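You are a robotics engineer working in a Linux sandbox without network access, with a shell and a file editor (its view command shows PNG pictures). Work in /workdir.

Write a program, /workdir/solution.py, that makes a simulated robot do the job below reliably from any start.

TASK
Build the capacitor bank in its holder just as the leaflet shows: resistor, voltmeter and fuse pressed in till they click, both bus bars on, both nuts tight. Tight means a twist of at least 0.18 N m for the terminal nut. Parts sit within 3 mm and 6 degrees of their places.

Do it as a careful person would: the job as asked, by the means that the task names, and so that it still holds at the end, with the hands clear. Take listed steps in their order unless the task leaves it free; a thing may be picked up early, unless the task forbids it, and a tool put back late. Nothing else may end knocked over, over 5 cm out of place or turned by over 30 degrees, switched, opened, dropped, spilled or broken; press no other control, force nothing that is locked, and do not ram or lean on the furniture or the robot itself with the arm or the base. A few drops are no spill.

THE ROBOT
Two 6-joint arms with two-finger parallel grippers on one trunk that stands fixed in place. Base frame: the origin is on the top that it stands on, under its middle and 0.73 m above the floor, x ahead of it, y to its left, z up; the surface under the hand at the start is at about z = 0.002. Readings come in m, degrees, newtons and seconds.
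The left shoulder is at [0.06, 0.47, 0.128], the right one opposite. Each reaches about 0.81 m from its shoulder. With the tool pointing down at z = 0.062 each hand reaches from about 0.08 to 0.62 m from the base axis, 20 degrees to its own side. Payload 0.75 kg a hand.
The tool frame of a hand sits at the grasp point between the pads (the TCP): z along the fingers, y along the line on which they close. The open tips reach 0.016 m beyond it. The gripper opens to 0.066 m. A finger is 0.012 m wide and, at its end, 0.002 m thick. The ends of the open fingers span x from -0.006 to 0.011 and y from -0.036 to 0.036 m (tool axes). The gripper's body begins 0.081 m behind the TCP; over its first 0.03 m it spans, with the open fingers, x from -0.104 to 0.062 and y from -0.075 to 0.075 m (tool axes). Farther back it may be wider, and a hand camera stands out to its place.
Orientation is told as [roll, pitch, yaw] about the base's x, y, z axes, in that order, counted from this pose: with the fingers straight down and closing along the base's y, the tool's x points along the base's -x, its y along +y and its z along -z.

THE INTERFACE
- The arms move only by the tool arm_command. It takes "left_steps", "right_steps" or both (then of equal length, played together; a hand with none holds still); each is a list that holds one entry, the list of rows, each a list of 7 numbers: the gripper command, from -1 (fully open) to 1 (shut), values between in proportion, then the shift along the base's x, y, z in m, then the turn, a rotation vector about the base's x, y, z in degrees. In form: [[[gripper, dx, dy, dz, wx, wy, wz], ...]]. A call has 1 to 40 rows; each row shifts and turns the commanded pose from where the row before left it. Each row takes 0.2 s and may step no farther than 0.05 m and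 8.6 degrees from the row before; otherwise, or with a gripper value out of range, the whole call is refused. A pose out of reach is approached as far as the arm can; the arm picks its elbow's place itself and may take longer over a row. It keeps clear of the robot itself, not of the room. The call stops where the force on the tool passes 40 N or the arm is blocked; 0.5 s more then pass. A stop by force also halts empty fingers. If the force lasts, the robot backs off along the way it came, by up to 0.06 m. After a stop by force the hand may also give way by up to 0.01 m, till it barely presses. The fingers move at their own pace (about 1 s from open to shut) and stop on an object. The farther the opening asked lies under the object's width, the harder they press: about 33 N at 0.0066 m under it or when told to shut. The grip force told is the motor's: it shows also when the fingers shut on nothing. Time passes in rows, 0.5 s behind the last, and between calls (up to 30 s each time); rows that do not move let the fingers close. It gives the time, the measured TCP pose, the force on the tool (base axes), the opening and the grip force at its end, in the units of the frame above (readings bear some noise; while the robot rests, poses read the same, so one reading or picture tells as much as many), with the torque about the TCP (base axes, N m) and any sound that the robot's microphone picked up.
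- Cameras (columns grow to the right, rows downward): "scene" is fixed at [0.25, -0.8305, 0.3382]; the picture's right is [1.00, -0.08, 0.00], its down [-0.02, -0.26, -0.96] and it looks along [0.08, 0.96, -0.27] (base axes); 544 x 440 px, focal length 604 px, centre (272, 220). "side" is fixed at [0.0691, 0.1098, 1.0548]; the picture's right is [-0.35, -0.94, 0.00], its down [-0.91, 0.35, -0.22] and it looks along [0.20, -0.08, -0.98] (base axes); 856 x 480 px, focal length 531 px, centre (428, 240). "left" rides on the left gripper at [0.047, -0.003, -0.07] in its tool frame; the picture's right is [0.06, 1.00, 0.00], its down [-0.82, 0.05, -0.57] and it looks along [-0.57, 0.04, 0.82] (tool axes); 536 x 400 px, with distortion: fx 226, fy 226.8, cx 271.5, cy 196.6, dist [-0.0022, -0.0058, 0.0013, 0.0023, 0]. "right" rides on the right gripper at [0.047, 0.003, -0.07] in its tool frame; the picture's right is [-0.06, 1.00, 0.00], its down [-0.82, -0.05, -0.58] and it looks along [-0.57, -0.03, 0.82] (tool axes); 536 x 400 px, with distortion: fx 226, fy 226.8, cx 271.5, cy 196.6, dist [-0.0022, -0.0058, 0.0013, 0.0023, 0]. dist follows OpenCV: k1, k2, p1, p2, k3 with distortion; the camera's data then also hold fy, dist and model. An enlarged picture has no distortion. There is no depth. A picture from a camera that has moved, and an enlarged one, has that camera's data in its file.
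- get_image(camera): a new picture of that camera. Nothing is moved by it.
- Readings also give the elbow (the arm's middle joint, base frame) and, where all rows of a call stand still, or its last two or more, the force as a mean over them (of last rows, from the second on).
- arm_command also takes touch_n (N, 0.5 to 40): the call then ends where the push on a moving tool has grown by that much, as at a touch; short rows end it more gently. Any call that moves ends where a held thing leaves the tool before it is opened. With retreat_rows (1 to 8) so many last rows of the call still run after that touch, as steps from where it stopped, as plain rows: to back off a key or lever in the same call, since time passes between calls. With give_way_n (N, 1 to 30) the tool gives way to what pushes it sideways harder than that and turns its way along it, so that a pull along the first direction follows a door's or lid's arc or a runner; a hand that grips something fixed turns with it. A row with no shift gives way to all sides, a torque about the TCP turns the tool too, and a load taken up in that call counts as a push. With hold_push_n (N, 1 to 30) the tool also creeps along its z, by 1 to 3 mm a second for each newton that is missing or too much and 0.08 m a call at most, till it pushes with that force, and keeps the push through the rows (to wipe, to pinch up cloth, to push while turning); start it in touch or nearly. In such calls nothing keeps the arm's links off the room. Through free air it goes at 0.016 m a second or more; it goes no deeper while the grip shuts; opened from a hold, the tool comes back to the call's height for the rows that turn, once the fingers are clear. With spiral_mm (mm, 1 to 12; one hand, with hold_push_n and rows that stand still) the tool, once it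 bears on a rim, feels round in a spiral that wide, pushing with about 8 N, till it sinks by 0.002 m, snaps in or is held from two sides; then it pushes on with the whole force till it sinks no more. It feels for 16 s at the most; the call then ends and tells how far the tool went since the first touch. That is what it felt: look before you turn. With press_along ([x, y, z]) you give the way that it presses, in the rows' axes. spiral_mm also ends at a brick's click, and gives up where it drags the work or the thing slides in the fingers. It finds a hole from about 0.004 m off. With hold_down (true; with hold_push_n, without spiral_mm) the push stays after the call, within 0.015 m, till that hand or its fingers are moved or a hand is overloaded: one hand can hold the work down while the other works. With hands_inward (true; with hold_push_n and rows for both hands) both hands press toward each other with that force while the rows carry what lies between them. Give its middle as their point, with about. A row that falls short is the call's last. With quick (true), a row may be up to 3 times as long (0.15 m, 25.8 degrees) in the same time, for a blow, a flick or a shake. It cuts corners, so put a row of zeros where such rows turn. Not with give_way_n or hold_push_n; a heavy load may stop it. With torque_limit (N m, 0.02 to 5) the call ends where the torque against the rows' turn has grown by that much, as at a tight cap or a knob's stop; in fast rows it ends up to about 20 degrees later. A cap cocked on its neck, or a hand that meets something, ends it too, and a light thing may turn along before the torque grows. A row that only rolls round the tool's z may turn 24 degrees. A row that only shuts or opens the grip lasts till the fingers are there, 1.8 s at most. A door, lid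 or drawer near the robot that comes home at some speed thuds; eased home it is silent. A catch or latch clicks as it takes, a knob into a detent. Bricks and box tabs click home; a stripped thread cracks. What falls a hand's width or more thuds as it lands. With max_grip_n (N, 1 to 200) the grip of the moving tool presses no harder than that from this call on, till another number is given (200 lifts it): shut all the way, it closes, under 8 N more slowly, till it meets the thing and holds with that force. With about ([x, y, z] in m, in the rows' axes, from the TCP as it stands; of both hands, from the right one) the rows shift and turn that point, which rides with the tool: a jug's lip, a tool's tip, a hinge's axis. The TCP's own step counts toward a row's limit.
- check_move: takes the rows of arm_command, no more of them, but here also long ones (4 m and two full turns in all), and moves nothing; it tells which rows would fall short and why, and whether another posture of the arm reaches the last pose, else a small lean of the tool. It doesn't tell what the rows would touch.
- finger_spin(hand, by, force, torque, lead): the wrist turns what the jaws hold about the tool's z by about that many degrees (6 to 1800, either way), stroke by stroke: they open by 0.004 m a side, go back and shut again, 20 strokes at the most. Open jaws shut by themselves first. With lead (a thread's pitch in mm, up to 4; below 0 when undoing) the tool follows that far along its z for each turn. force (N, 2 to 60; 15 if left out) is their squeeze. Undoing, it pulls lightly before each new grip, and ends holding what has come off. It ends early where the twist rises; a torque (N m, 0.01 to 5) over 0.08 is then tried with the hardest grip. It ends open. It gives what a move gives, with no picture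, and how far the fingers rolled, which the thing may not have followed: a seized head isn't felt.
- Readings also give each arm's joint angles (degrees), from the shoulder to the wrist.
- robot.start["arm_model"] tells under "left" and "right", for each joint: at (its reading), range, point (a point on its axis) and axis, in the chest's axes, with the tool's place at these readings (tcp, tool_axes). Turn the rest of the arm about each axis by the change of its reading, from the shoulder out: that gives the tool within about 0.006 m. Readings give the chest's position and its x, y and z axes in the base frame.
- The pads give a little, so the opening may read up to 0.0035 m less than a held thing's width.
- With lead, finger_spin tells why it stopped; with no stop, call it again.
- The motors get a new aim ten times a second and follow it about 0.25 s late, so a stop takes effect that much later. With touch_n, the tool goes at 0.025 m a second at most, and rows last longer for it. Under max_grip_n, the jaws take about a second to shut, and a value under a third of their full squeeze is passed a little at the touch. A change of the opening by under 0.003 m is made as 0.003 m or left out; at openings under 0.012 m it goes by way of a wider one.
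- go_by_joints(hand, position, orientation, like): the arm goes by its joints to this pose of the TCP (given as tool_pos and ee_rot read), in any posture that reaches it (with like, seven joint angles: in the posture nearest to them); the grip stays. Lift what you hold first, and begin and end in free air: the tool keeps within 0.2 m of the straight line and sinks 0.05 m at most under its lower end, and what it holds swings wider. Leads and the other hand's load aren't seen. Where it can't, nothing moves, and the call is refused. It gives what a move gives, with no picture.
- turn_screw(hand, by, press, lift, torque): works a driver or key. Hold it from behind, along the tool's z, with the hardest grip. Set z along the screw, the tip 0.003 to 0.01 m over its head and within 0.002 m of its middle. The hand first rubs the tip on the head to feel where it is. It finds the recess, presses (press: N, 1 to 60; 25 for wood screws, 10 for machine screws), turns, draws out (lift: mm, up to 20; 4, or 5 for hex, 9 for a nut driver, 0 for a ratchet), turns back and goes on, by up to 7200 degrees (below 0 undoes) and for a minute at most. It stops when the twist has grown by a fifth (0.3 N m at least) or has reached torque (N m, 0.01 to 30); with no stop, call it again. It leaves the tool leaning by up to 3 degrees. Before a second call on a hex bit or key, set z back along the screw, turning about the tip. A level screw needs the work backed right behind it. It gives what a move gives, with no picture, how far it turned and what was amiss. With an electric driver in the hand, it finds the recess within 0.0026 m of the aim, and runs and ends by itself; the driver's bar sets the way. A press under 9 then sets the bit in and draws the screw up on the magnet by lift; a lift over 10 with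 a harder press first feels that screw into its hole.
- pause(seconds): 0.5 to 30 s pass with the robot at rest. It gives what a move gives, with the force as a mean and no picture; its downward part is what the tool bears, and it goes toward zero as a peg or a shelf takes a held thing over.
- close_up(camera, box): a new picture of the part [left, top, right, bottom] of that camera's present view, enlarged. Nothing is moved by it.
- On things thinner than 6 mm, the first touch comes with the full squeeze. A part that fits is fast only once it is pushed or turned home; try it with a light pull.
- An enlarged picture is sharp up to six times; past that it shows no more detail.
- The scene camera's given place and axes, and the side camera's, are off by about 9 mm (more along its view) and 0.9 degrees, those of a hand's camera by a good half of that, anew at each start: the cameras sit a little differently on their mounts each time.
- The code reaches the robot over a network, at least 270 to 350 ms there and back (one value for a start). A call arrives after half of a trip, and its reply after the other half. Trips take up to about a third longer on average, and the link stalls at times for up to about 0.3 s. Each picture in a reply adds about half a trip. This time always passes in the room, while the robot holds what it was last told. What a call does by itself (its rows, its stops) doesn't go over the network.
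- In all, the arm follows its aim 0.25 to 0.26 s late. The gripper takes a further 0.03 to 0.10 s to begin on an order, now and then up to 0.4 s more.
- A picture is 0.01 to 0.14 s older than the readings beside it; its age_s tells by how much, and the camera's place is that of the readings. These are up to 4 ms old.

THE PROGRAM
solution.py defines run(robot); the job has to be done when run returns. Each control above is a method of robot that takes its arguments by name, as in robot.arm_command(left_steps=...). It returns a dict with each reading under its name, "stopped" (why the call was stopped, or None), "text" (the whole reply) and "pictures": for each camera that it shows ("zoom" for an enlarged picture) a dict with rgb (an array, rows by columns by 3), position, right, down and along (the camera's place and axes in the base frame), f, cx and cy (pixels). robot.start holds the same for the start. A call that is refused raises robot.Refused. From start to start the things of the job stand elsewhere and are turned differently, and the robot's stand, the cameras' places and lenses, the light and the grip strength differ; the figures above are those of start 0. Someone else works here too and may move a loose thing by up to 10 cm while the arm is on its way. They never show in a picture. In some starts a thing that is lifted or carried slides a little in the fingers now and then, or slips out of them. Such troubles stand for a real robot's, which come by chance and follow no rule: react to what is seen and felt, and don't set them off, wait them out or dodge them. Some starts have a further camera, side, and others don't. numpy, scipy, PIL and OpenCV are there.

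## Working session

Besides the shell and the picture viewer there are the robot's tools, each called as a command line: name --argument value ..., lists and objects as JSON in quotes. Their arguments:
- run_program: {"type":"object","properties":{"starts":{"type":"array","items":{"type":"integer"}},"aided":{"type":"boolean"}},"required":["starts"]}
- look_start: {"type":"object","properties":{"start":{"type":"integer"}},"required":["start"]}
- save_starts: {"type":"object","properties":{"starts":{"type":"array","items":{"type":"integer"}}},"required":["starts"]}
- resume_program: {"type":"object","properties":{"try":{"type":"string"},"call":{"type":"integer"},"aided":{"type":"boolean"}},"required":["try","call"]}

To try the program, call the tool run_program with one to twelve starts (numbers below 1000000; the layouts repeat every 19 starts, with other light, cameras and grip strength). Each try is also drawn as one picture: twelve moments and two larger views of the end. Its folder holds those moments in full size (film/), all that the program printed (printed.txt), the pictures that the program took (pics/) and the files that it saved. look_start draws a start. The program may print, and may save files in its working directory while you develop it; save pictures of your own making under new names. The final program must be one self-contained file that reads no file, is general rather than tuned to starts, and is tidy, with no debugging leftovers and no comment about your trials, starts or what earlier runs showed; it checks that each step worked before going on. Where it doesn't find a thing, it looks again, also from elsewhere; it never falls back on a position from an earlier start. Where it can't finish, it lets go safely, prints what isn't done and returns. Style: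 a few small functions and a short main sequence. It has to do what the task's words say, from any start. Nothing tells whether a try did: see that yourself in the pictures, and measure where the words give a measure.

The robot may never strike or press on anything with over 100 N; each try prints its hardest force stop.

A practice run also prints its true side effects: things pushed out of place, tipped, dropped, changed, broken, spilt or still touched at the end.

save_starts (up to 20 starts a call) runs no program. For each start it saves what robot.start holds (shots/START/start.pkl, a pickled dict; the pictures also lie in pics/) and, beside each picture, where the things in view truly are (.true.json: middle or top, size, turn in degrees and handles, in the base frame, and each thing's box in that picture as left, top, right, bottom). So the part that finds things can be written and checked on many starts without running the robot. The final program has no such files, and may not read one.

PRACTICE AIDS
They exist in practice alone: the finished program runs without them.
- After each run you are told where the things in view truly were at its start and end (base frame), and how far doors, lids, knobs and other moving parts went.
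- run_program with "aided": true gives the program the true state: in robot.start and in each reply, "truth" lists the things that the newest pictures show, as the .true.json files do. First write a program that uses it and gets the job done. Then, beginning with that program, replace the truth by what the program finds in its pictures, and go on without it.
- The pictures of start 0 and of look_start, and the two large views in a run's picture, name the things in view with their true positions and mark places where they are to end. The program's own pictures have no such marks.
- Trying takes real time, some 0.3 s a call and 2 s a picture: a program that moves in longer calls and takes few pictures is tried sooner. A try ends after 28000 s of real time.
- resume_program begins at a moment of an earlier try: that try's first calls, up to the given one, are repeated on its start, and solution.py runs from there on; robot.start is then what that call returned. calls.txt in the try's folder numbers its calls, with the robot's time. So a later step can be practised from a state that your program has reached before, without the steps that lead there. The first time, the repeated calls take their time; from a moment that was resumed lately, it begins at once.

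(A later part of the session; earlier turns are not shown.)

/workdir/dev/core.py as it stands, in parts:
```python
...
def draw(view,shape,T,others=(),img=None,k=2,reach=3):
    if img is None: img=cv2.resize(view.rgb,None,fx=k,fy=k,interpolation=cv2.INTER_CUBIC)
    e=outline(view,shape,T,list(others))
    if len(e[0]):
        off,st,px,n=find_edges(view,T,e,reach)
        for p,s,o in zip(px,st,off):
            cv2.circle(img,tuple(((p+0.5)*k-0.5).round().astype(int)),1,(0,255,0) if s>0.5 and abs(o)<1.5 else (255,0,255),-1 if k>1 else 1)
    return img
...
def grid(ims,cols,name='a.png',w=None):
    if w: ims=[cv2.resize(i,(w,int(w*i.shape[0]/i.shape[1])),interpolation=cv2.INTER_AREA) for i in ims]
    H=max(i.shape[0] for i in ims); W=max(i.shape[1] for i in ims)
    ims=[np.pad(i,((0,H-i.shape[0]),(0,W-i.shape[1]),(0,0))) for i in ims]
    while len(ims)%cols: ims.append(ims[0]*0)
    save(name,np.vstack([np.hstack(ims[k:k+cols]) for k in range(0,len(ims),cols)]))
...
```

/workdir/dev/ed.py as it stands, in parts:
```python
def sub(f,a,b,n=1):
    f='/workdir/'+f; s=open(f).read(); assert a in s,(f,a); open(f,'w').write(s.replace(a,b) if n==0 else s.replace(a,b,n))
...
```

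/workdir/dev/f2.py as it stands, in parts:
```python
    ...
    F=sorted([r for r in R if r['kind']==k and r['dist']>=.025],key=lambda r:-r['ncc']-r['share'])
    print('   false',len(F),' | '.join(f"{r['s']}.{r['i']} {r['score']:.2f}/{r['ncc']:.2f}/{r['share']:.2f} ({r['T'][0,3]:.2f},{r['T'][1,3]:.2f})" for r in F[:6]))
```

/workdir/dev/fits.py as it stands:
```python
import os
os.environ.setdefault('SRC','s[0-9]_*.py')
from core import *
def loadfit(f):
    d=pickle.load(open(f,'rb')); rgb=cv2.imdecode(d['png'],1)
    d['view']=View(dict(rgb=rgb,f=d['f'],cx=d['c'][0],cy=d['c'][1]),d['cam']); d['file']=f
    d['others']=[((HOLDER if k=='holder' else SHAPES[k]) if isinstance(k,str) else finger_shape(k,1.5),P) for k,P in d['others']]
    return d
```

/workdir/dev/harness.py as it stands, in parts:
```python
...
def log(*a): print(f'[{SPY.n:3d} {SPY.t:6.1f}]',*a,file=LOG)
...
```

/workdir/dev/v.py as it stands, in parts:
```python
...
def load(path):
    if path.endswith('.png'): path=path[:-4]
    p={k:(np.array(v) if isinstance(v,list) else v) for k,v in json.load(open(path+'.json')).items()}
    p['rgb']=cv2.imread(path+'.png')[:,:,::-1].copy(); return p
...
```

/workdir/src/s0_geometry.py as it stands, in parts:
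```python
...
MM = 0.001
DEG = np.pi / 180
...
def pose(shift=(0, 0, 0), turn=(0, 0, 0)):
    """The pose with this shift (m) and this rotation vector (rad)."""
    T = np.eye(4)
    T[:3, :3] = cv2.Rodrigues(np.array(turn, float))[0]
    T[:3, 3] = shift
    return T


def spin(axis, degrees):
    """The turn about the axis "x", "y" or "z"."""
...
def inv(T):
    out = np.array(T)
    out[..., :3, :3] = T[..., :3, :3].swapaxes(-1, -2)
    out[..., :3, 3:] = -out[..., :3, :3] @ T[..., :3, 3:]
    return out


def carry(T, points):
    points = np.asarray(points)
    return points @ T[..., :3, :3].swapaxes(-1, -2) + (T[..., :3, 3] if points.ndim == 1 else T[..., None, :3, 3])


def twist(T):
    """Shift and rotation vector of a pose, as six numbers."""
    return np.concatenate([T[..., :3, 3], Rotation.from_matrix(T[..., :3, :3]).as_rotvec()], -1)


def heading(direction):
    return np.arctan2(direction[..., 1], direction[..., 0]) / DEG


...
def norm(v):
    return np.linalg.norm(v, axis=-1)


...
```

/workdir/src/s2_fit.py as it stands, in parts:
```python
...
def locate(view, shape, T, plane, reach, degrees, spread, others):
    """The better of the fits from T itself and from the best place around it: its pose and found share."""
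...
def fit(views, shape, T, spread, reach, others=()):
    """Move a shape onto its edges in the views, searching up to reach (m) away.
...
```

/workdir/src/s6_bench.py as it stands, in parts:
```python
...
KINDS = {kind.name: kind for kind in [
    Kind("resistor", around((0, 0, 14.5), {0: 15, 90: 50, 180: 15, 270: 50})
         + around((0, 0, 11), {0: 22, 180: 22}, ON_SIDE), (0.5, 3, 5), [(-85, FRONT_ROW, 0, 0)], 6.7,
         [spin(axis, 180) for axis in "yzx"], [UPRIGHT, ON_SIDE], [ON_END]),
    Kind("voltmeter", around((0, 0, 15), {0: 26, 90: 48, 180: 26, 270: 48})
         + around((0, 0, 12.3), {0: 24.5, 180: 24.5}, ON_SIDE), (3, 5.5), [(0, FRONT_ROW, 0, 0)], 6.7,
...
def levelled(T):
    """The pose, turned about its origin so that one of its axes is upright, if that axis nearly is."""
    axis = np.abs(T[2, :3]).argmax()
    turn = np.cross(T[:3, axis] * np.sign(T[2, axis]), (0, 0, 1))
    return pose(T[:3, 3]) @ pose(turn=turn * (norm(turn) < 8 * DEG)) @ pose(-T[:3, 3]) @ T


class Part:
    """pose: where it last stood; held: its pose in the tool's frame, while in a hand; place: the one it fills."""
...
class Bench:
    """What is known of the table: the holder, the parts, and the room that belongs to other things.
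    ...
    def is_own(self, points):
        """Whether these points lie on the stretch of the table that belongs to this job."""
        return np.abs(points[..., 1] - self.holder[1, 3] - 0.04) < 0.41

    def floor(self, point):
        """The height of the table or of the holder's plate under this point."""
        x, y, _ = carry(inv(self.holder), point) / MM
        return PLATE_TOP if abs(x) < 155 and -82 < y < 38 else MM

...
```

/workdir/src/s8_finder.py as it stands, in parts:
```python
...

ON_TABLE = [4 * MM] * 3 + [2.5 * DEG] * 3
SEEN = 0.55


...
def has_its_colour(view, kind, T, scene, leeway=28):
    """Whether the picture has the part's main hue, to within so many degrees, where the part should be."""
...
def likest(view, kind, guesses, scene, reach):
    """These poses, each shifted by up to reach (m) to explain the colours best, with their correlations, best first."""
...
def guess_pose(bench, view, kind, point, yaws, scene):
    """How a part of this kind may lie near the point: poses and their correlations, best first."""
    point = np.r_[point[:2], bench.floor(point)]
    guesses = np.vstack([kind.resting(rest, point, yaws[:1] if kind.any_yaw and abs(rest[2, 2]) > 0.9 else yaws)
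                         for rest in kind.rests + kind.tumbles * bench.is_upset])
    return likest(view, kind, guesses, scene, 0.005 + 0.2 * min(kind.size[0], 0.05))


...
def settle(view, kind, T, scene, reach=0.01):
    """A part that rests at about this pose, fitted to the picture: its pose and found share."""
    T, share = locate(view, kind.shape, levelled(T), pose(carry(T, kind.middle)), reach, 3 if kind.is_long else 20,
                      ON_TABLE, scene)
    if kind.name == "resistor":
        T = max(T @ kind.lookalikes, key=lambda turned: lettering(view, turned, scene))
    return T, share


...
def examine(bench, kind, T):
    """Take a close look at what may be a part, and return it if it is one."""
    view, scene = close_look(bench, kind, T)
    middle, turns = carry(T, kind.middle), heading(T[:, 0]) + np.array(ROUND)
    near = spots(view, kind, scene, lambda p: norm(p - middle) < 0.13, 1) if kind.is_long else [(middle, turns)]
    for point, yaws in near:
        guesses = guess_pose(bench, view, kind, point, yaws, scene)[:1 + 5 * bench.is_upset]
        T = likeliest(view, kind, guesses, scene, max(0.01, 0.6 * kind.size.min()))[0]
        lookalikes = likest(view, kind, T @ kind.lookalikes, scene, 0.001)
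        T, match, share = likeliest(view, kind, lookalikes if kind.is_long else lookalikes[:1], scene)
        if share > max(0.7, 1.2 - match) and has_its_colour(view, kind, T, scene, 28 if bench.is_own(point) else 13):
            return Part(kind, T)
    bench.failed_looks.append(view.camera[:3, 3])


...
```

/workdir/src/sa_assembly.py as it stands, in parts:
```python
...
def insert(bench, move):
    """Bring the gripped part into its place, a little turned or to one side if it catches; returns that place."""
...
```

View /workdir/pics/a.png

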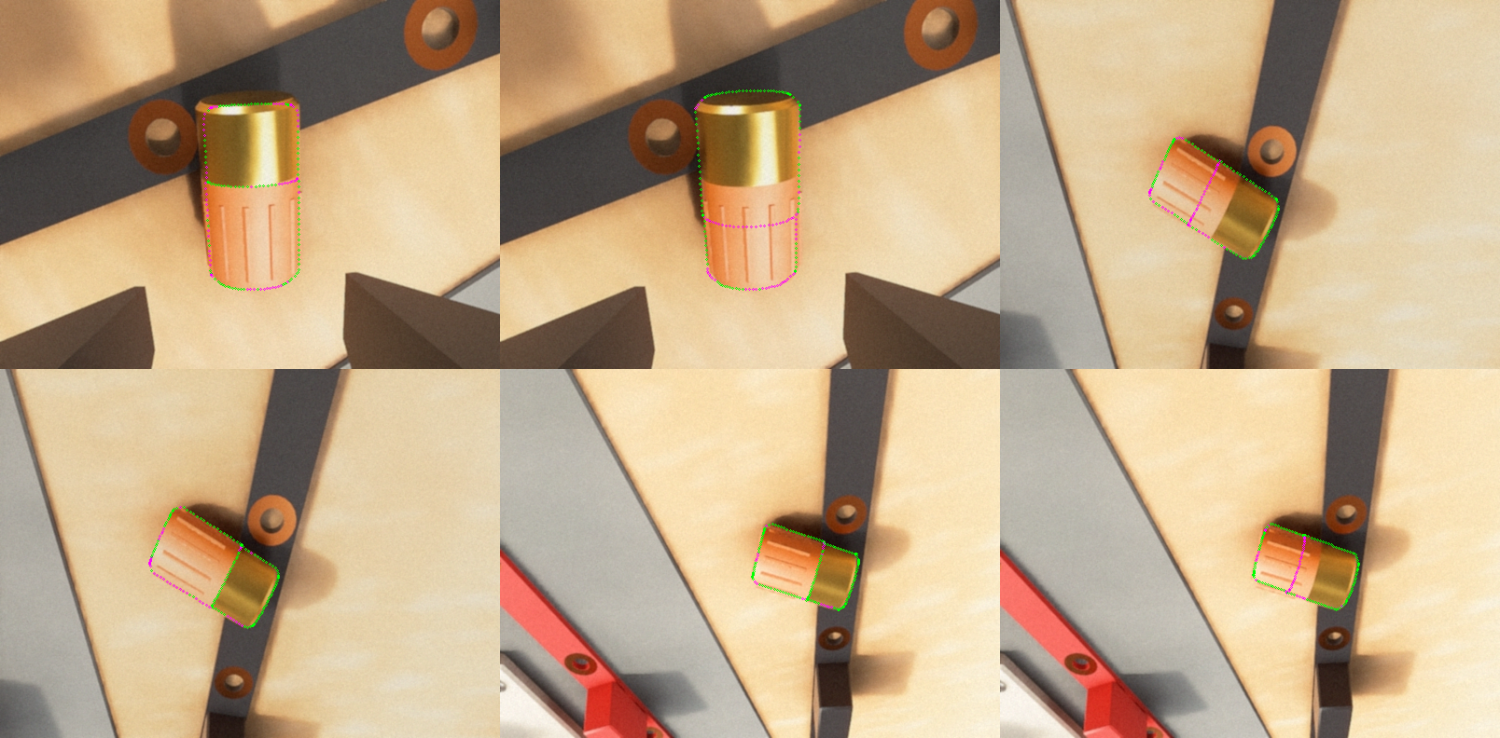

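```bash
cd /workdir && cat > dev/e1.py <<'E'
# dataset of close looks
import glob,re,os,pickle,numpy as np
NAMES={'can capacitor':'can','red bus bar':'red bar','black bus bar':'black bar','terminal nut':'nut','voltmeter':'voltmeter','bleed resistor':'resistor','fuse cartridge':'fuse'}
rows=[]
for d in sorted(glob.glob('/workdir/runs/0[23][0-9]_start*')):
    if not os.path.exists(d+'/log.txt') or int(os.path.basename(d)[:3])<24: continue
    for l in open(d+'/log.txt'):
        m=re.match(r'\[ *(\d+) +([\d.]+)\] EXAMINE (.*?) \[(.*?)\] -> (.*)',l)
        if not m: continue
        n,kind=int(m[1]),m[3]; mid=np.array(m[4].split(),float)/1000
        fs=[f for f in sorted(glob.glob(f"{d}/fits/{n:03d}_{kind[:5].replace(' ','_')}*.pkl"),key=len)]
        if not fs: continue
        last=pickle.load(open(fs[-1],'rb'))
        if last.get('who')!='examine': continue
        truth=re.search(r'array\(\[(.*?)\]\), \[\((.*?), (.*?)\)',m[5])
        rows.append(dict(run=os.path.basename(d),n=n,kind=kind,mid=mid,files=fs,found=not m[5].startswith('NO'),out=last['out'],share=last['share'],
            truth=(np.array(truth[1].split(','),float)/1000,float(truth[2]),float(truth[3])) if truth else None))
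pickle.dump(rows,open('/tmp/exam.pkl','wb'))
import collections
print(len(rows),collections.Counter((r['kind'],r['found'],len(r['files'])>3) for r in rows))
E
python3 dev/e1.py
```

```text
Traceback (most recent call last):
  File "/workdir/dev/e1.py", line 16, in <module>
    rows.append(dict(run=os.path.basename(d),n=n,kind=kind,mid=mid,files=fs,found=not m[5].startswith('NO'),out=last['out'],share=last['share'],
                                                                                                                                  ~~~~^^^^^^^^^
KeyError: 'share'
```

```bash
cd /workdir && sed -i "s/share=last\['share'\]/share=last.get('share',0)/" dev/e1.py && python3 dev/e1.py
```

```text
1520 Counter({('can', True, False): 276, ('fuse', False, True): 161, ('nut', True, False): 134, ('fuse', True, True): 114, ('fuse', True, False): 98, ('can', True, True): 98, ('fuse', False, False): 95, ('nut', False, False): 89, ('red bar', True, True): 77, ('black bar', True, True): 74, ('voltmeter', True, False): 72, ('resistor', True, False): 71, ('resistor', True, True): 48, ('voltmeter', True, True): 25, ('nut', True, True): 23, ('black bar', True, False): 22, ('red bar', True, False): 10, ('can', False, True): 10, ('can', False, False): 9, ('nut', False, True): 8, ('black bar', False, False): 2, ('voltmeter', False, False): 2, ('voltmeter', False, True): 2})
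```

```bash
cd /workdir && cp -r src bak/src_0120 && cat dev/ed.py && cat > /tmp/p1.py <<'E'
import sys; sys.path.insert(0,'/workdir/dev')
from ed import *
sub('s8_finder.py','''ON_TABLE = [4 * MM] * 3 + [2.5 * DEG] * 3
SEEN = 0.55
''','''ON_TABLE, LEANING = [4 * MM] * 3 + [2.5 * DEG] * 3, [7 * MM] * 3 + [9 * DEG] * 3
SEEN, CLEARLY_SEEN = 0.55, 0.7
''')
sub('s8_finder.py','''    """A part that rests at about this pose, fitted to the picture: its pose and found share."""
    T, share = locate(view, kind.shape, levelled(T), pose(carry(T, kind.middle)), reach, 3 if kind.is_long else 20,
                      ON_TABLE, scene)
''','''    """A part that rests at about this pose, or leans on something there, fitted: its pose and found share."""
    T, share = locate(view, kind.shape, levelled(T), pose(carry(T, kind.middle)), reach, 3 if kind.is_long else 20,
                      ON_TABLE, scene)
    if 0.4 < share < CLEARLY_SEEN:
        leaning, more = T, share
        for _ in range(2):
            leaning, more, _ = fit([view], kind.shape, leaning, LEANING, 0.004, scene)
        T, share = (leaning, more) if more > share + 0.1 else (T, share)
''')
sub('s8_finder.py','''        guesses = guess_pose(bench, view, kind, point, yaws, scene)[:1 + 5 * bench.is_upset]
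        T = likeliest(view, kind, guesses, scene, max(0.01, 0.6 * kind.size.min()))[0]
        lookalikes = likest(view, kind, T @ kind.lookalikes, scene, 0.001)
        T, match, share = likeliest(view, kind, lookalikes if kind.is_long else lookalikes[:1], scene)
        if share > max(0.7, 1.2 - match) and has_its_colour(view, kind, T, scene, 28 if bench.is_own(point) else 13):
''','''        guesses, count = guess_pose(bench, view, kind, point, yaws, scene), 1 + 5 * bench.is_upset
        guesses = guesses[:count] + [guess for guess in guesses[count:] if guess[0][2, 2] > 0.9][:1]
        T = likeliest(view, kind, guesses, scene, max(0.01, 0.6 * kind.size.min()))[0]
        lookalikes = likest(view, kind, T @ kind.lookalikes, scene, 0.001)
        T, match, share = likeliest(view, kind, lookalikes if kind.is_long else lookalikes[:2], scene)
        is_clear = share > max(CLEARLY_SEEN, 1.2 - match)
        if is_clear and has_its_colour(view, kind, T, scene, 28 if bench.is_own(point) else 13):
''')
E
cat > dev/e2.py <<'E'
import os,sys,time
os.environ['SRC']='s*_*.py'
import core
from core import *
from fits import loadfit
if sys.argv[1]=='old':
    exec(compile(open('/workdir/bak/src_0120/s8_finder.py').read(),'old','exec'),core.__dict__)
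rows=pickle.load(open('/tmp/exam.pkl','rb')); out={}
part,parts=int(sys.argv[2]),int(sys.argv[3])
LAST=[None]; _l=core.likeliest
def likeliest(*a):
    LAST[0]=_l(*a); return LAST[0]
core.likeliest=likeliest
sel=[r for r in rows if 'bar' not in r['kind'] and (len(r['files'])>3 or not r['found'] or r['kind']=='fuse' or r['n']%4==0)]
t0=time.time()
for r in sel[part::parts]:
    d=loadfit(r['files'][0]); kind=core.KINDS[r['kind']]
    b=core.Bench([],d['others'][0][1]); b.is_upset=len(r['files'])>3
    core.close_look=lambda *a:(d['view'],d['others'])
    T=spin('z',heading(d['T'][:,0])); T[:3,3]=r['mid']-carry(T,kind.middle)
    try: p=core.examine(b,kind,T)
    except Exception as e: print('ERR',r['run'],r['n'],repr(e)); continue
    out[r['run'],r['n']]=(p is not None,*LAST[0])
pickle.dump(out,open(f'/tmp/exam_{sys.argv[1]}_{part}.pkl','wb')); print(len(out),time.time()-t0)
E
python3 /tmp/p1.py; cd dev; (OMP_NUM_THREADS=1 timeout 1500 python3 e2.py old 0 1 > /tmp/old.txt 2>&1 &) ; (OMP_NUM_THREADS=1 timeout 1500 python3 e2.py new 0 1 > /tmp/new.txt 2>&1 &); sleep 500; cat /tmp/old.txt /tmp/new.txt
```

```text
def sub(f,a,b,n=1):
    f='/workdir/'+f; s=open(f).read(); assert a in s,(f,a); open(f,'w').write(s.replace(a,b) if n==0 else s.replace(a,b,n))
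def between(f,a,b,new):
    f='/workdir/'+f; s=open(f).read(); i=s.index(a); j=s.index(b,i) if b else len(s); open(f,'w').write(s[:i]+new+s[j:])Traceback (most recent call last):
  File "/tmp/p1.py", line 3, in <module>
    sub('s8_finder.py','''ON_TABLE = [4 * MM] * 3 + [2.5 * DEG] * 3
    ~~~^^^^^^^^^^^^^^^^^^^^^^^^^^^^^^^^^^^^^^^^^^^^^^^^^^^^^^^^^^^^
    SEEN = 0.55
    ^^^^^^^^^^^
    ''','''ON_TABLE, LEANING = [4 * MM] * 3 + [2.5 * DEG] * 3, [7 * MM] * 3 + [9 * DEG] * 3
    ^^^^^^^^^^^^^^^^^^^^^^^^^^^^^^^^^^^^^^^^^^^^^^^^^^^^^^^^^^^^^^^^^^^^^^^^^^^^^^^^^^^^^^^
    SEEN, CLEARLY_SEEN = 0.55, 0.7
    ^^^^^^^^^^^^^^^^^^^^^^^^^^^^^^
    ''')
    ^^^^
  File "/workdir/dev/ed.py", line 2, in sub
    f='/workdir/'+f; s=open(f).read(); assert a in s,(f,a); open(f,'w').write(s.replace(a,b) if n==0 else s.replace(a,b,n))
                       ~~~~^^^
FileNotFoundError: [Errno 2] No such file or directory: '/workdir/s8_finder.py'
```

```bash
cd /workdir && pkill -f "e2.py new"; sed -i "s#'s8_finder.py'#'src/s8_finder.py'#" /tmp/p1.py && python3 /tmp/p1.py && cd dev && (OMP_NUM_THREADS=1 timeout 2500 python3 e2.py new 0 1 > /tmp/new.txt 2>&1 &); sleep 420; cat /tmp/old.txt /tmp/new.txt
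```

```text
(no output)
```

```bash
sleep 200; cat /tmp/old.txt /tmp/new.txt; ps aux | grep e2.py | head; cd /workdir; cat src/s5_calibration.py | head -40
```

```text
agent    17753  0.0  0.0   7696  3264 ?        S    01:18   0:00 timeout 2500 python3 e2.py new 0 1


# ---------------------------------------------------------------- finding the holder and calibrating the arms on it

def aimed(arm, point, distance, outward=0, sideways=0, roll=0):
    """The joint angles from which the hand's camera sees the point, with the tool leaning and rolled so."""
    bearing = flat(*point, heading(point - arm.shoulder))
    return arm.reachable(bearing @ spin("y", -outward) @ spin("x", sideways) @ spin("z", roll) @ DOWN
                         @ pose((-0.02, 0, -distance)))


PARKING = np.array([0.26, 0, 0.17])


def is_parked(arm):
    return norm(arm.tool[:3, 3] - arm.shoulder - PARKING) < 0.05


def park(arm):
    """Take the hand up and out of the other one's way."""
    if not is_parked(arm):
        arm.follow([arm.reachable(raised(arm.tool, max(0.2 - arm.tool[2, 3], 0))),
                    arm.reachable(pose(arm.shoulder + PARKING) @ DOWN)], 0)


def from_above(view, height, step):
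    """The view laid out on a level: its features, which cells it sees, and the cells' places."""
    xs, ys = np.arange(-0.06, 0.66, step), np.arange(-0.62, 0.62, step)
    places = np.stack(np.broadcast_arrays(xs[:, None], ys[None], height), -1)
    pixels = view.project(places)
    return sample(view.features, pixels), view.inside(pixels).astype(np.float32), places


def find_holder(view, others):
    """The holder's pose and found share, from where the pattern of its plate and sockets matches best."""
    def contrast(light, seen):
        fine, coarse = (cv2.GaussianBlur(light * seen, (0, 0), s) / (cv2.GaussianBlur(seen, (0, 0), s) + 1e-3)
                        for s in (1.5, 7))
        return np.tanh((fine - coarse) / 0.06) * seen
```

```bash
cd /workdir/dev && pkill -f "e2.py"; python3 - <<'E'
s=open('e2.py').read()
s=s.replace("(len(r['files'])>3 or not r['found'] or r['kind']=='fuse' or r['n']%4==0)]","(len(r['files'])>3 or not r['found'] or r['n']%4==0)]\nimport random; random.Random(1).shuffle(sel); print(len(sel),flush=True)")
s=s.replace("    out[r['run'],r['n']]=(p is not None,*LAST[0])\n","    out[r['run'],r['n']]=(p is not None,*LAST[0])\n    if len(out)%10==0: pickle.dump(out,open(f'/tmp/exam_{sys.argv[1]}_{part}.pkl','wb'))\n")
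open('e2.py','w').write(s)
E
for k in 0 1; do (OMP_NUM_THREADS=1 timeout 2500 python3 e2.py new $k 2 > /tmp/new$k.txt 2>&1 &); done
cat > e3.py <<'E'
import os; os.environ['SRC']='s*_*.py'
from core import *
from fits import loadfit
rows={(r['run'],r['n']):r for r in pickle.load(open('/tmp/exam.pkl','rb'))}
new={}
for f in glob.glob('/tmp/exam_new_*.pkl'): new.update(pickle.load(open(f,'rb')))
print(len(new)); ims=[]; same=0; neg=[]
for key,(ok,T,match,share) in sorted(new.items()):
    r=rows[key]; k=KINDS[r['kind']]
    dm=norm(carry(T,k.middle)-carry(r['out'],k.middle))*1000
    ang=np.degrees(np.arccos(min(1,T[:3,2]@r['out'][:3,2]))) if k.any_yaw else norm(twist(inv(T)@r['out'])[3:])/DEG
    if not ok and not r['found']: neg.append((share,match,key)); continue
    if ok and r['found'] and dm<3 and ang<8: same+=1; continue
    print(len(ims),key,r['kind'],'was',r['found'],f"{r['share']:.2f}",'now',ok,f'{share:.2f} match {match:.2f} moved {dm:.1f} turned {ang:.0f}',carry(T,k.middle)*1000,r['truth'])
    d=loadfit(r['files'][0]); im=draw(d['view'],k.shape,T,d['others'],k=1); cv2.putText(im,str(len(ims)),(5,30),0,1,(255,0,255),2); ims.append(im)
print('same',same,'neg',len(neg),[(round(s,2),round(float(m),2)) for s,m,_ in sorted(neg)[-15:]])
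a=int(sys.argv[1]) if len(sys.argv)>1 else 0
grid(ims[a:a+20],5,w=330)
E
sleep 560; cat /tmp/new?.txt
```

```text
849
417 523.0839328765869
849
414 516.8088524341583
```

```bash
cd /workdir/dev && cat /tmp/new?.txt | head && OMP_NUM_THREADS=1 python3 e3.py
```

```text
849
417 523.0839328765869
849
414 516.8088524341583
823
0 ('024_start100', 77) nut was False 0.00 now True 0.89 match 0.35 moved 0.0 turned 0 [466.98  29.51  14.25] None
1 ('024_start101', 233) fuse was False 0.00 now True 0.80 match 0.57 moved 1.7 turned 12 [158.08 -92.14  10.14] None
2 ('024_start104', 77) nut was False 0.00 now True 0.90 match 0.37 moved 0.0 turned 0 [445.76  -0.56  13.75] None
3 ('024_start106', 75) voltmeter was False 0.00 now True 0.99 match 0.49 moved 0.6 turned 3 [ 369.63 -255.63   14.94] None
4 ('024_start106', 305) fuse was False 0.00 now True 0.88 match 0.40 moved 0.7 turned 179 [ 179.78 -141.64   10.33] None
5 ('024_start106', 321) fuse was False 0.00 now True 0.77 match 0.52 moved 4.3 turned 93 [247.65 -92.16   9.91] None
6 ('024_start106', 325) fuse was False 0.00 now True 0.80 match 0.49 moved 10.2 turned 29 [ 179.28 -142.06   10.43] None
7 ('024_start106', 365) fuse was False 0.00 now True 0.96 match 0.34 moved 0.4 turned 179 [ 180.38 -141.4    10.8 ] None
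8 ('027_start120', 390) can was True 0.79 now True 0.89 match 0.82 moved 10.8 turned 178 [492.08 159.42  18.75] (array([0.49, 0.16, 0.02]), -142.0, 90.0)
9 ('027_start121', 342) can was True 0.83 now True 0.88 match 0.85 moved 10.1 turned 178 [372.33 349.15  22.47] (array([0.38, 0.35, 0.02]), 67.0, 90.0)
10 ('027_start126', 460) can was False 0.29 now True 0.84 match 0.55 moved 32.7 turned 179 [263.81 427.2   24.15] None
11 ('027_start126', 462) can was False 0.67 now True 0.72 match 0.59 moved 10.1 turned 180 [264.41 427.47  23.66] None
12 ('027_start126', 490) can was False 0.37 now True 0.85 match 0.73 moved 14.3 turned 180 [263.83 426.32  25.2 ] None
13 ('027_start126', 492) can was False 0.64 now True 0.89 match 0.64 moved 9.7 turned 178 [263.45 427.2   23.28] None
14 ('027_start126', 528) can was True 0.71 now True 0.83 match 0.68 moved 9.1 turned 179 [264.04 427.79  23.74] (array([0.28, 0.43, 0.03]), 8.0, 90.0)
15 ('028_start143', 329) can was True 0.76 now True 0.83 match 0.89 moved 6.0 turned 171 [108.54 186.68  18.5 ] (array([0.1 , 0.19, 0.02]), 179.0, 90.0)
16 ('028_start147', 369) can was True 0.89 now True 0.92 match 0.88 moved 1.0 turned 10 [165.26 248.83  18.41] (array([0.17, 0.25, 0.02]), -120.0, 90.0)
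17 ('028_start147', 392) can was True 0.89 now True 0.90 match 0.83 moved 0.8 turned 10 [ 390.91 -184.85   20.55] (array([ 0.4 , -0.18,  0.02]), 38.0, 90.0)
18 ('028_start147', 394) can was True 0.87 now True 0.93 match 0.83 moved 0.4 turned 9 [ 390.7  -184.4    21.25] (array([ 0.4 , -0.18,  0.02]), 38.0, 90.0)
19 ('028_start147', 423) can was True 0.73 now True 0.76 match 0.82 moved 4.5 turned 100 [151.16  98.94  19.95] (array([0.16, 0.1 , 0.02]), 29.0, 90.0)
20 ('028_start147', 425) can was True 0.78 now True 0.81 match 0.84 moved 0.6 turned 10 [151.18  99.08  20.46] (array([0.16, 0.1 , 0.02]), 29.0, 90.0)
21 ('028_start148', 274) can was True 0.75 now True 0.79 match 0.77 moved 0.4 turned 10 [ 500.84 -124.91   23.91] (array([ 0.5 , -0.12,  0.02]), -75.0, 90.0)
22 ('028_start148', 302) can was True 0.80 now True 0.83 match 0.75 moved 0.6 turned 10 [447.16 101.14  25.72] (array([0.45, 0.1 , 0.03]), -56.0, 90.0)
23 ('028_start149', 413) can was True 0.83 now True 0.88 match 0.75 moved 0.9 turned 19 [237.74  39.34  22.73] (array([0.24, 0.04, 0.02]), 123.0, 90.0)
24 ('028_start149', 415) can was True 0.82 now True 0.87 match 0.75 moved 0.9 turned 19 [237.37  39.29  22.67] (array([0.24, 0.04, 0.02]), 123.0, 90.0)
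25 ('028_start149', 534) can was True 0.85 now True 0.88 match 0.79 moved 0.5 turned 9 [235.43  -3.17  25.4 ] (array([ 0.24, -0.01,  0.02]), 57.0, 90.0)
26 ('028_start149', 536) can was True 0.86 now True 0.90 match 0.79 moved 0.5 turned 9 [235.98  -3.17  25.19] (array([ 0.24, -0.01,  0.02]), 57.0, 90.0)
27 ('033_start210', 159) resistor was True 1.00 now True 1.00 match 0.82 moved 0.0 turned 180 [ 226.83 -139.08   10.65] (array([ 0.23, -0.14,  0.01]), 25.0, 90.0)
28 ('033_start210', 161) resistor was True 1.00 now True 1.00 match 0.82 moved 0.0 turned 180 [ 226.56 -139.38   10.84] (array([ 0.23, -0.14,  0.01]), 25.0, 90.0)
29 ('033_start218', 250) voltmeter was True 0.95 now True 0.97 match 0.86 moved 0.4 turned 180 [149.5  -88.16  11.74] (array([ 0.15, -0.09,  0.01]), -32.0, 90.0)
30 ('033_start218', 252) voltmeter was True 0.94 now True 0.95 match 0.89 moved 0.3 turned 180 [149.5  -88.08  11.89] (array([ 0.15, -0.09,  0.01]), -32.0, 90.0)
31 ('033_start219', 263) fuse was False 0.56 now True 0.88 match 0.67 moved 0.3 turned 179 [ 225.71 -113.69   12.15] None
32 ('033_start224', 451) fuse was False 0.68 now True 0.86 match 0.84 moved 5.4 turned 2 [152.97 -98.14  23.31] None
33 ('033_start224', 480) fuse was False 0.25 now True 0.81 match 0.61 moved 11.0 turned 91 [149.88 -98.9   18.67] None
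34 ('033_start224', 517) fuse was False 0.31 now True 0.88 match 0.55 moved 14.0 turned 90 [149.08 -99.69  17.55] None
35 ('035_start224', 271) fuse was True 0.72 now True 0.90 match 0.84 moved 6.2 turned 3 [152.61 -99.14  23.77] (array([ 0.15, -0.1 ,  0.02]), 1.0, 180.0)
36 ('039_start325', 291) fuse was True 0.73 now True 0.90 match 0.46 moved 0.1 turned 179 [232.99  34.1   13.06] (array([0.23, 0.04, 0.01]), 173.0, 90.0)
37 ('039_start333', 353) fuse was False 0.55 now True 0.87 match 0.44 moved 4.2 turned 16 [ 161.   -100.13   11.1 ] None
38 ('039_start333', 434) fuse was False 0.20 now True 1.00 match 0.88 moved 25.7 turned 89 [ 328.33 -322.07   34.74] None
39 ('039_start333', 444) fuse was False 0.65 now True 0.82 match 0.47 moved 0.5 turned 8 [162.15 -99.24  12.26] None
40 ('039_start334', 272) fuse was False 0.50 now True 0.88 match 0.38 moved 15.0 turned 91 [180.04 -28.16  21.8 ] None
41 ('039_start334', 302) fuse was False 0.41 now True 0.87 match 0.36 moved 12.9 turned 91 [180.04 -27.96  21.59] None
42 ('039_start334', 341) fuse was False 0.60 now True 0.86 match 0.34 moved 1.0 turned 179 [179.57 -27.24  19.49] None
43 ('039_start334', 374) fuse was False 0.56 now True 0.92 match 0.33 moved 18.5 turned 92 [182.06 -27.95  23.7 ] None
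44 ('039_start334', 382) fuse was False 0.57 now True 0.87 match 0.37 moved 16.3 turned 92 [181.24 -29.75  23.36] None
45 ('039_start334', 410) fuse was False 0.48 now True 1.00 match 0.91 moved 16.3 turned 5 [ 326.27 -418.92   34.07] None
46 ('039_start334', 415) fuse was False 0.46 now True 0.89 match 0.36 moved 14.8 turned 92 [181.39 -25.76  22.6 ] None
same 452 neg 324 [(0.77, 0.39), (0.79, 0.28), (0.79, 0.13), (0.79, 0.41), (0.8, 0.16), (0.83, 0.3), (0.84, 0.26), (0.84, 0.25), (0.88, 0.29), (0.88, 0.25), (0.88, 0.29), (0.89, 0.28), (0.9, 0.26), (0.9, 0.21), (0.9, 0.27)]
```

View /workdir/pics/a.png

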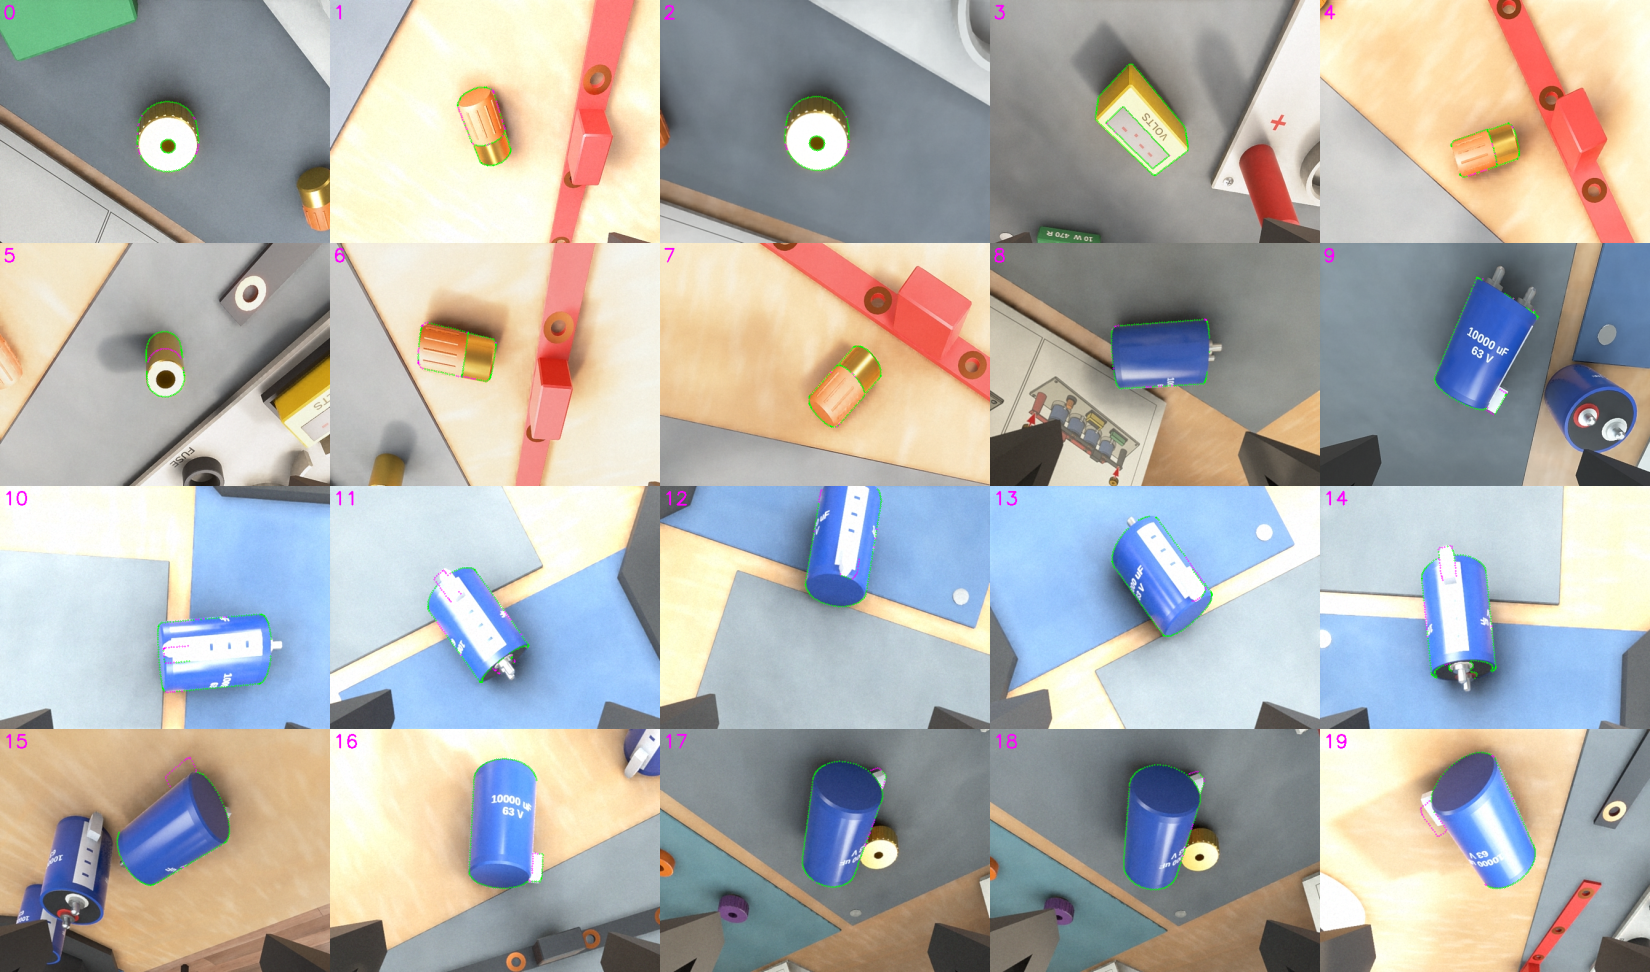

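```bash
cd /workdir/dev && OMP_NUM_THREADS=1 python3 e3.py 27 > /dev/null
```

```text
(no output)
```

View /workdir/pics/a.png

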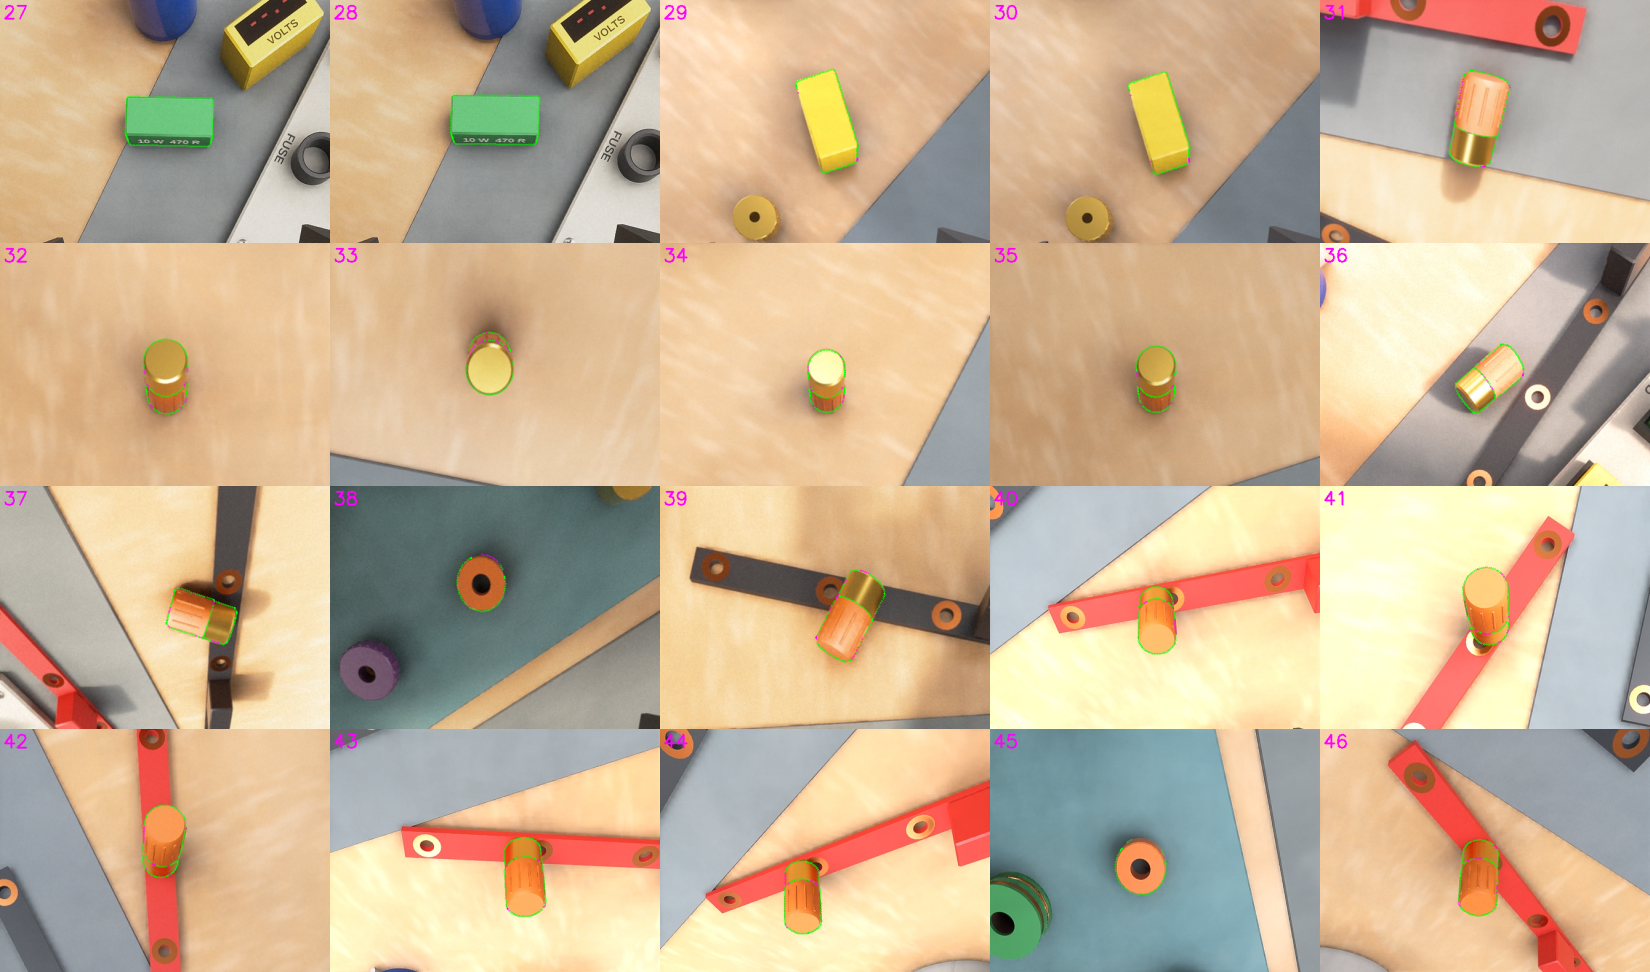

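```bash
cd /workdir/dev && cat > e4.py <<'E'
import os; os.environ['SRC']='s*_*.py'
from core import *
from fits import loadfit
rows={(r['run'],r['n']):r for r in pickle.load(open('/tmp/exam.pkl','rb'))}
new={}
for f in glob.glob('/tmp/exam_new_*.pkl'): new.update(pickle.load(open(f,'rb')))
H=[]; neg=[]
for key,(ok,T,match,share) in sorted(new.items()):
    r=rows[key]; k=KINDS[r['kind']]; raw=pickle.load(open(r['files'][0],'rb')); b=Bench([],raw['others'][0][1]); p=Part(k,T)
    h=(p.bottom-b.floor(p.middle))*1000
    if ok: H.append((h,key,r['kind'],r['found'],share,match))
    elif share>.62: neg.append((share+match,share,match,h,key))
H.sort()
for x in H[:6]+H[-16:]: print('%.1f'%x[0],*x[1:4],'%.2f %.2f'%x[4:])
ims=[]
for s,share,match,h,key in sorted(neg)[::-1][:30]:
    r=rows[key]; k=KINDS[r['kind']]; d=loadfit(r['files'][0]); im=draw(d['view'],k.shape,new[key][1],d['others'],k=1)
    cv2.putText(im,f'{len(ims)} {k.name} s{share:.2f} m{match:.2f} h{h:.0f}',(5,30),0,1,(255,0,255),2); ims.append(im); print(len(ims)-1,key,r['found'],end='; ')
grid(ims,6,w=300)
E
OMP_NUM_THREADS=1 python3 e4.py
```

```text
-7.4 ('024_start106', 321) fuse False 0.77 0.52
-5.5 ('027_start120', 390) can True 0.89 0.82
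-4.9 ('039_start325', 231) fuse True 0.86 0.57
-4.2 ('039_start320', 329) can True 0.87 0.84
-4.1 ('025_start111', 148) resistor True 1.00 0.94
-4.0 ('039_start320', 331) can True 0.90 0.84
4.0 ('039_start323', 72) voltmeter True 0.98 0.86
4.0 ('033_start211', 368) fuse True 0.93 0.66
4.1 ('024_start100', 77) nut False 0.89 0.35
4.4 ('039_start334', 302) fuse False 0.87 0.36
4.6 ('039_start334', 272) fuse False 0.88 0.38
4.7 ('033_start210', 356) fuse True 0.87 0.77
4.9 ('033_start224', 213) fuse True 0.98 0.89
5.0 ('033_start210', 354) fuse True 0.88 0.77
5.2 ('033_start224', 211) fuse True 0.96 0.90
5.3 ('039_start334', 415) fuse False 0.89 0.36
6.0 ('033_start224', 451) fuse False 0.86 0.84
6.1 ('039_start334', 382) fuse False 0.87 0.37
6.4 ('035_start224', 271) fuse True 0.90 0.84
6.4 ('039_start334', 374) fuse False 0.92 0.33
16.3 ('039_start334', 410) fuse False 1.00 0.91
17.7 ('039_start333', 434) fuse False 1.00 0.88
0 ('033_start220', 879) False; 1 ('024_start109', 111) False; 2 ('024_start101', 283) False; 3 ('027_start127', 346) False; 4 ('027_start127', 301) False; 5 ('039_start333', 319) False; 6 ('039_start333', 366) False; 7 ('024_start106', 246) False; 8 ('024_start101', 249) False; 9 ('024_start101', 321) False; 10 ('039_start333', 472) False; 11 ('039_start320', 453) False; 12 ('039_start334', 453) False; 13 ('039_start323', 77) False; 14 ('025_start114', 77) False; 15 ('039_start322', 77) False; 16 ('039_start333', 77) False; 17 ('025_start114', 79) False; 18 ('039_start333', 486) False; 19 ('039_start334', 345) False; 20 ('039_start323', 79) False; 21 ('028_start148', 79) False; 22 ('027_start123', 79) False; 23 ('039_start333', 251) False; 24 ('033_start224', 79) False; 25 ('025_start110', 79) False; 26 ('039_start331', 79) False; 27 ('024_start101',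 257) False; 28 ('024_start106', 252) False; 29 ('039_start333', 404) False; 
```

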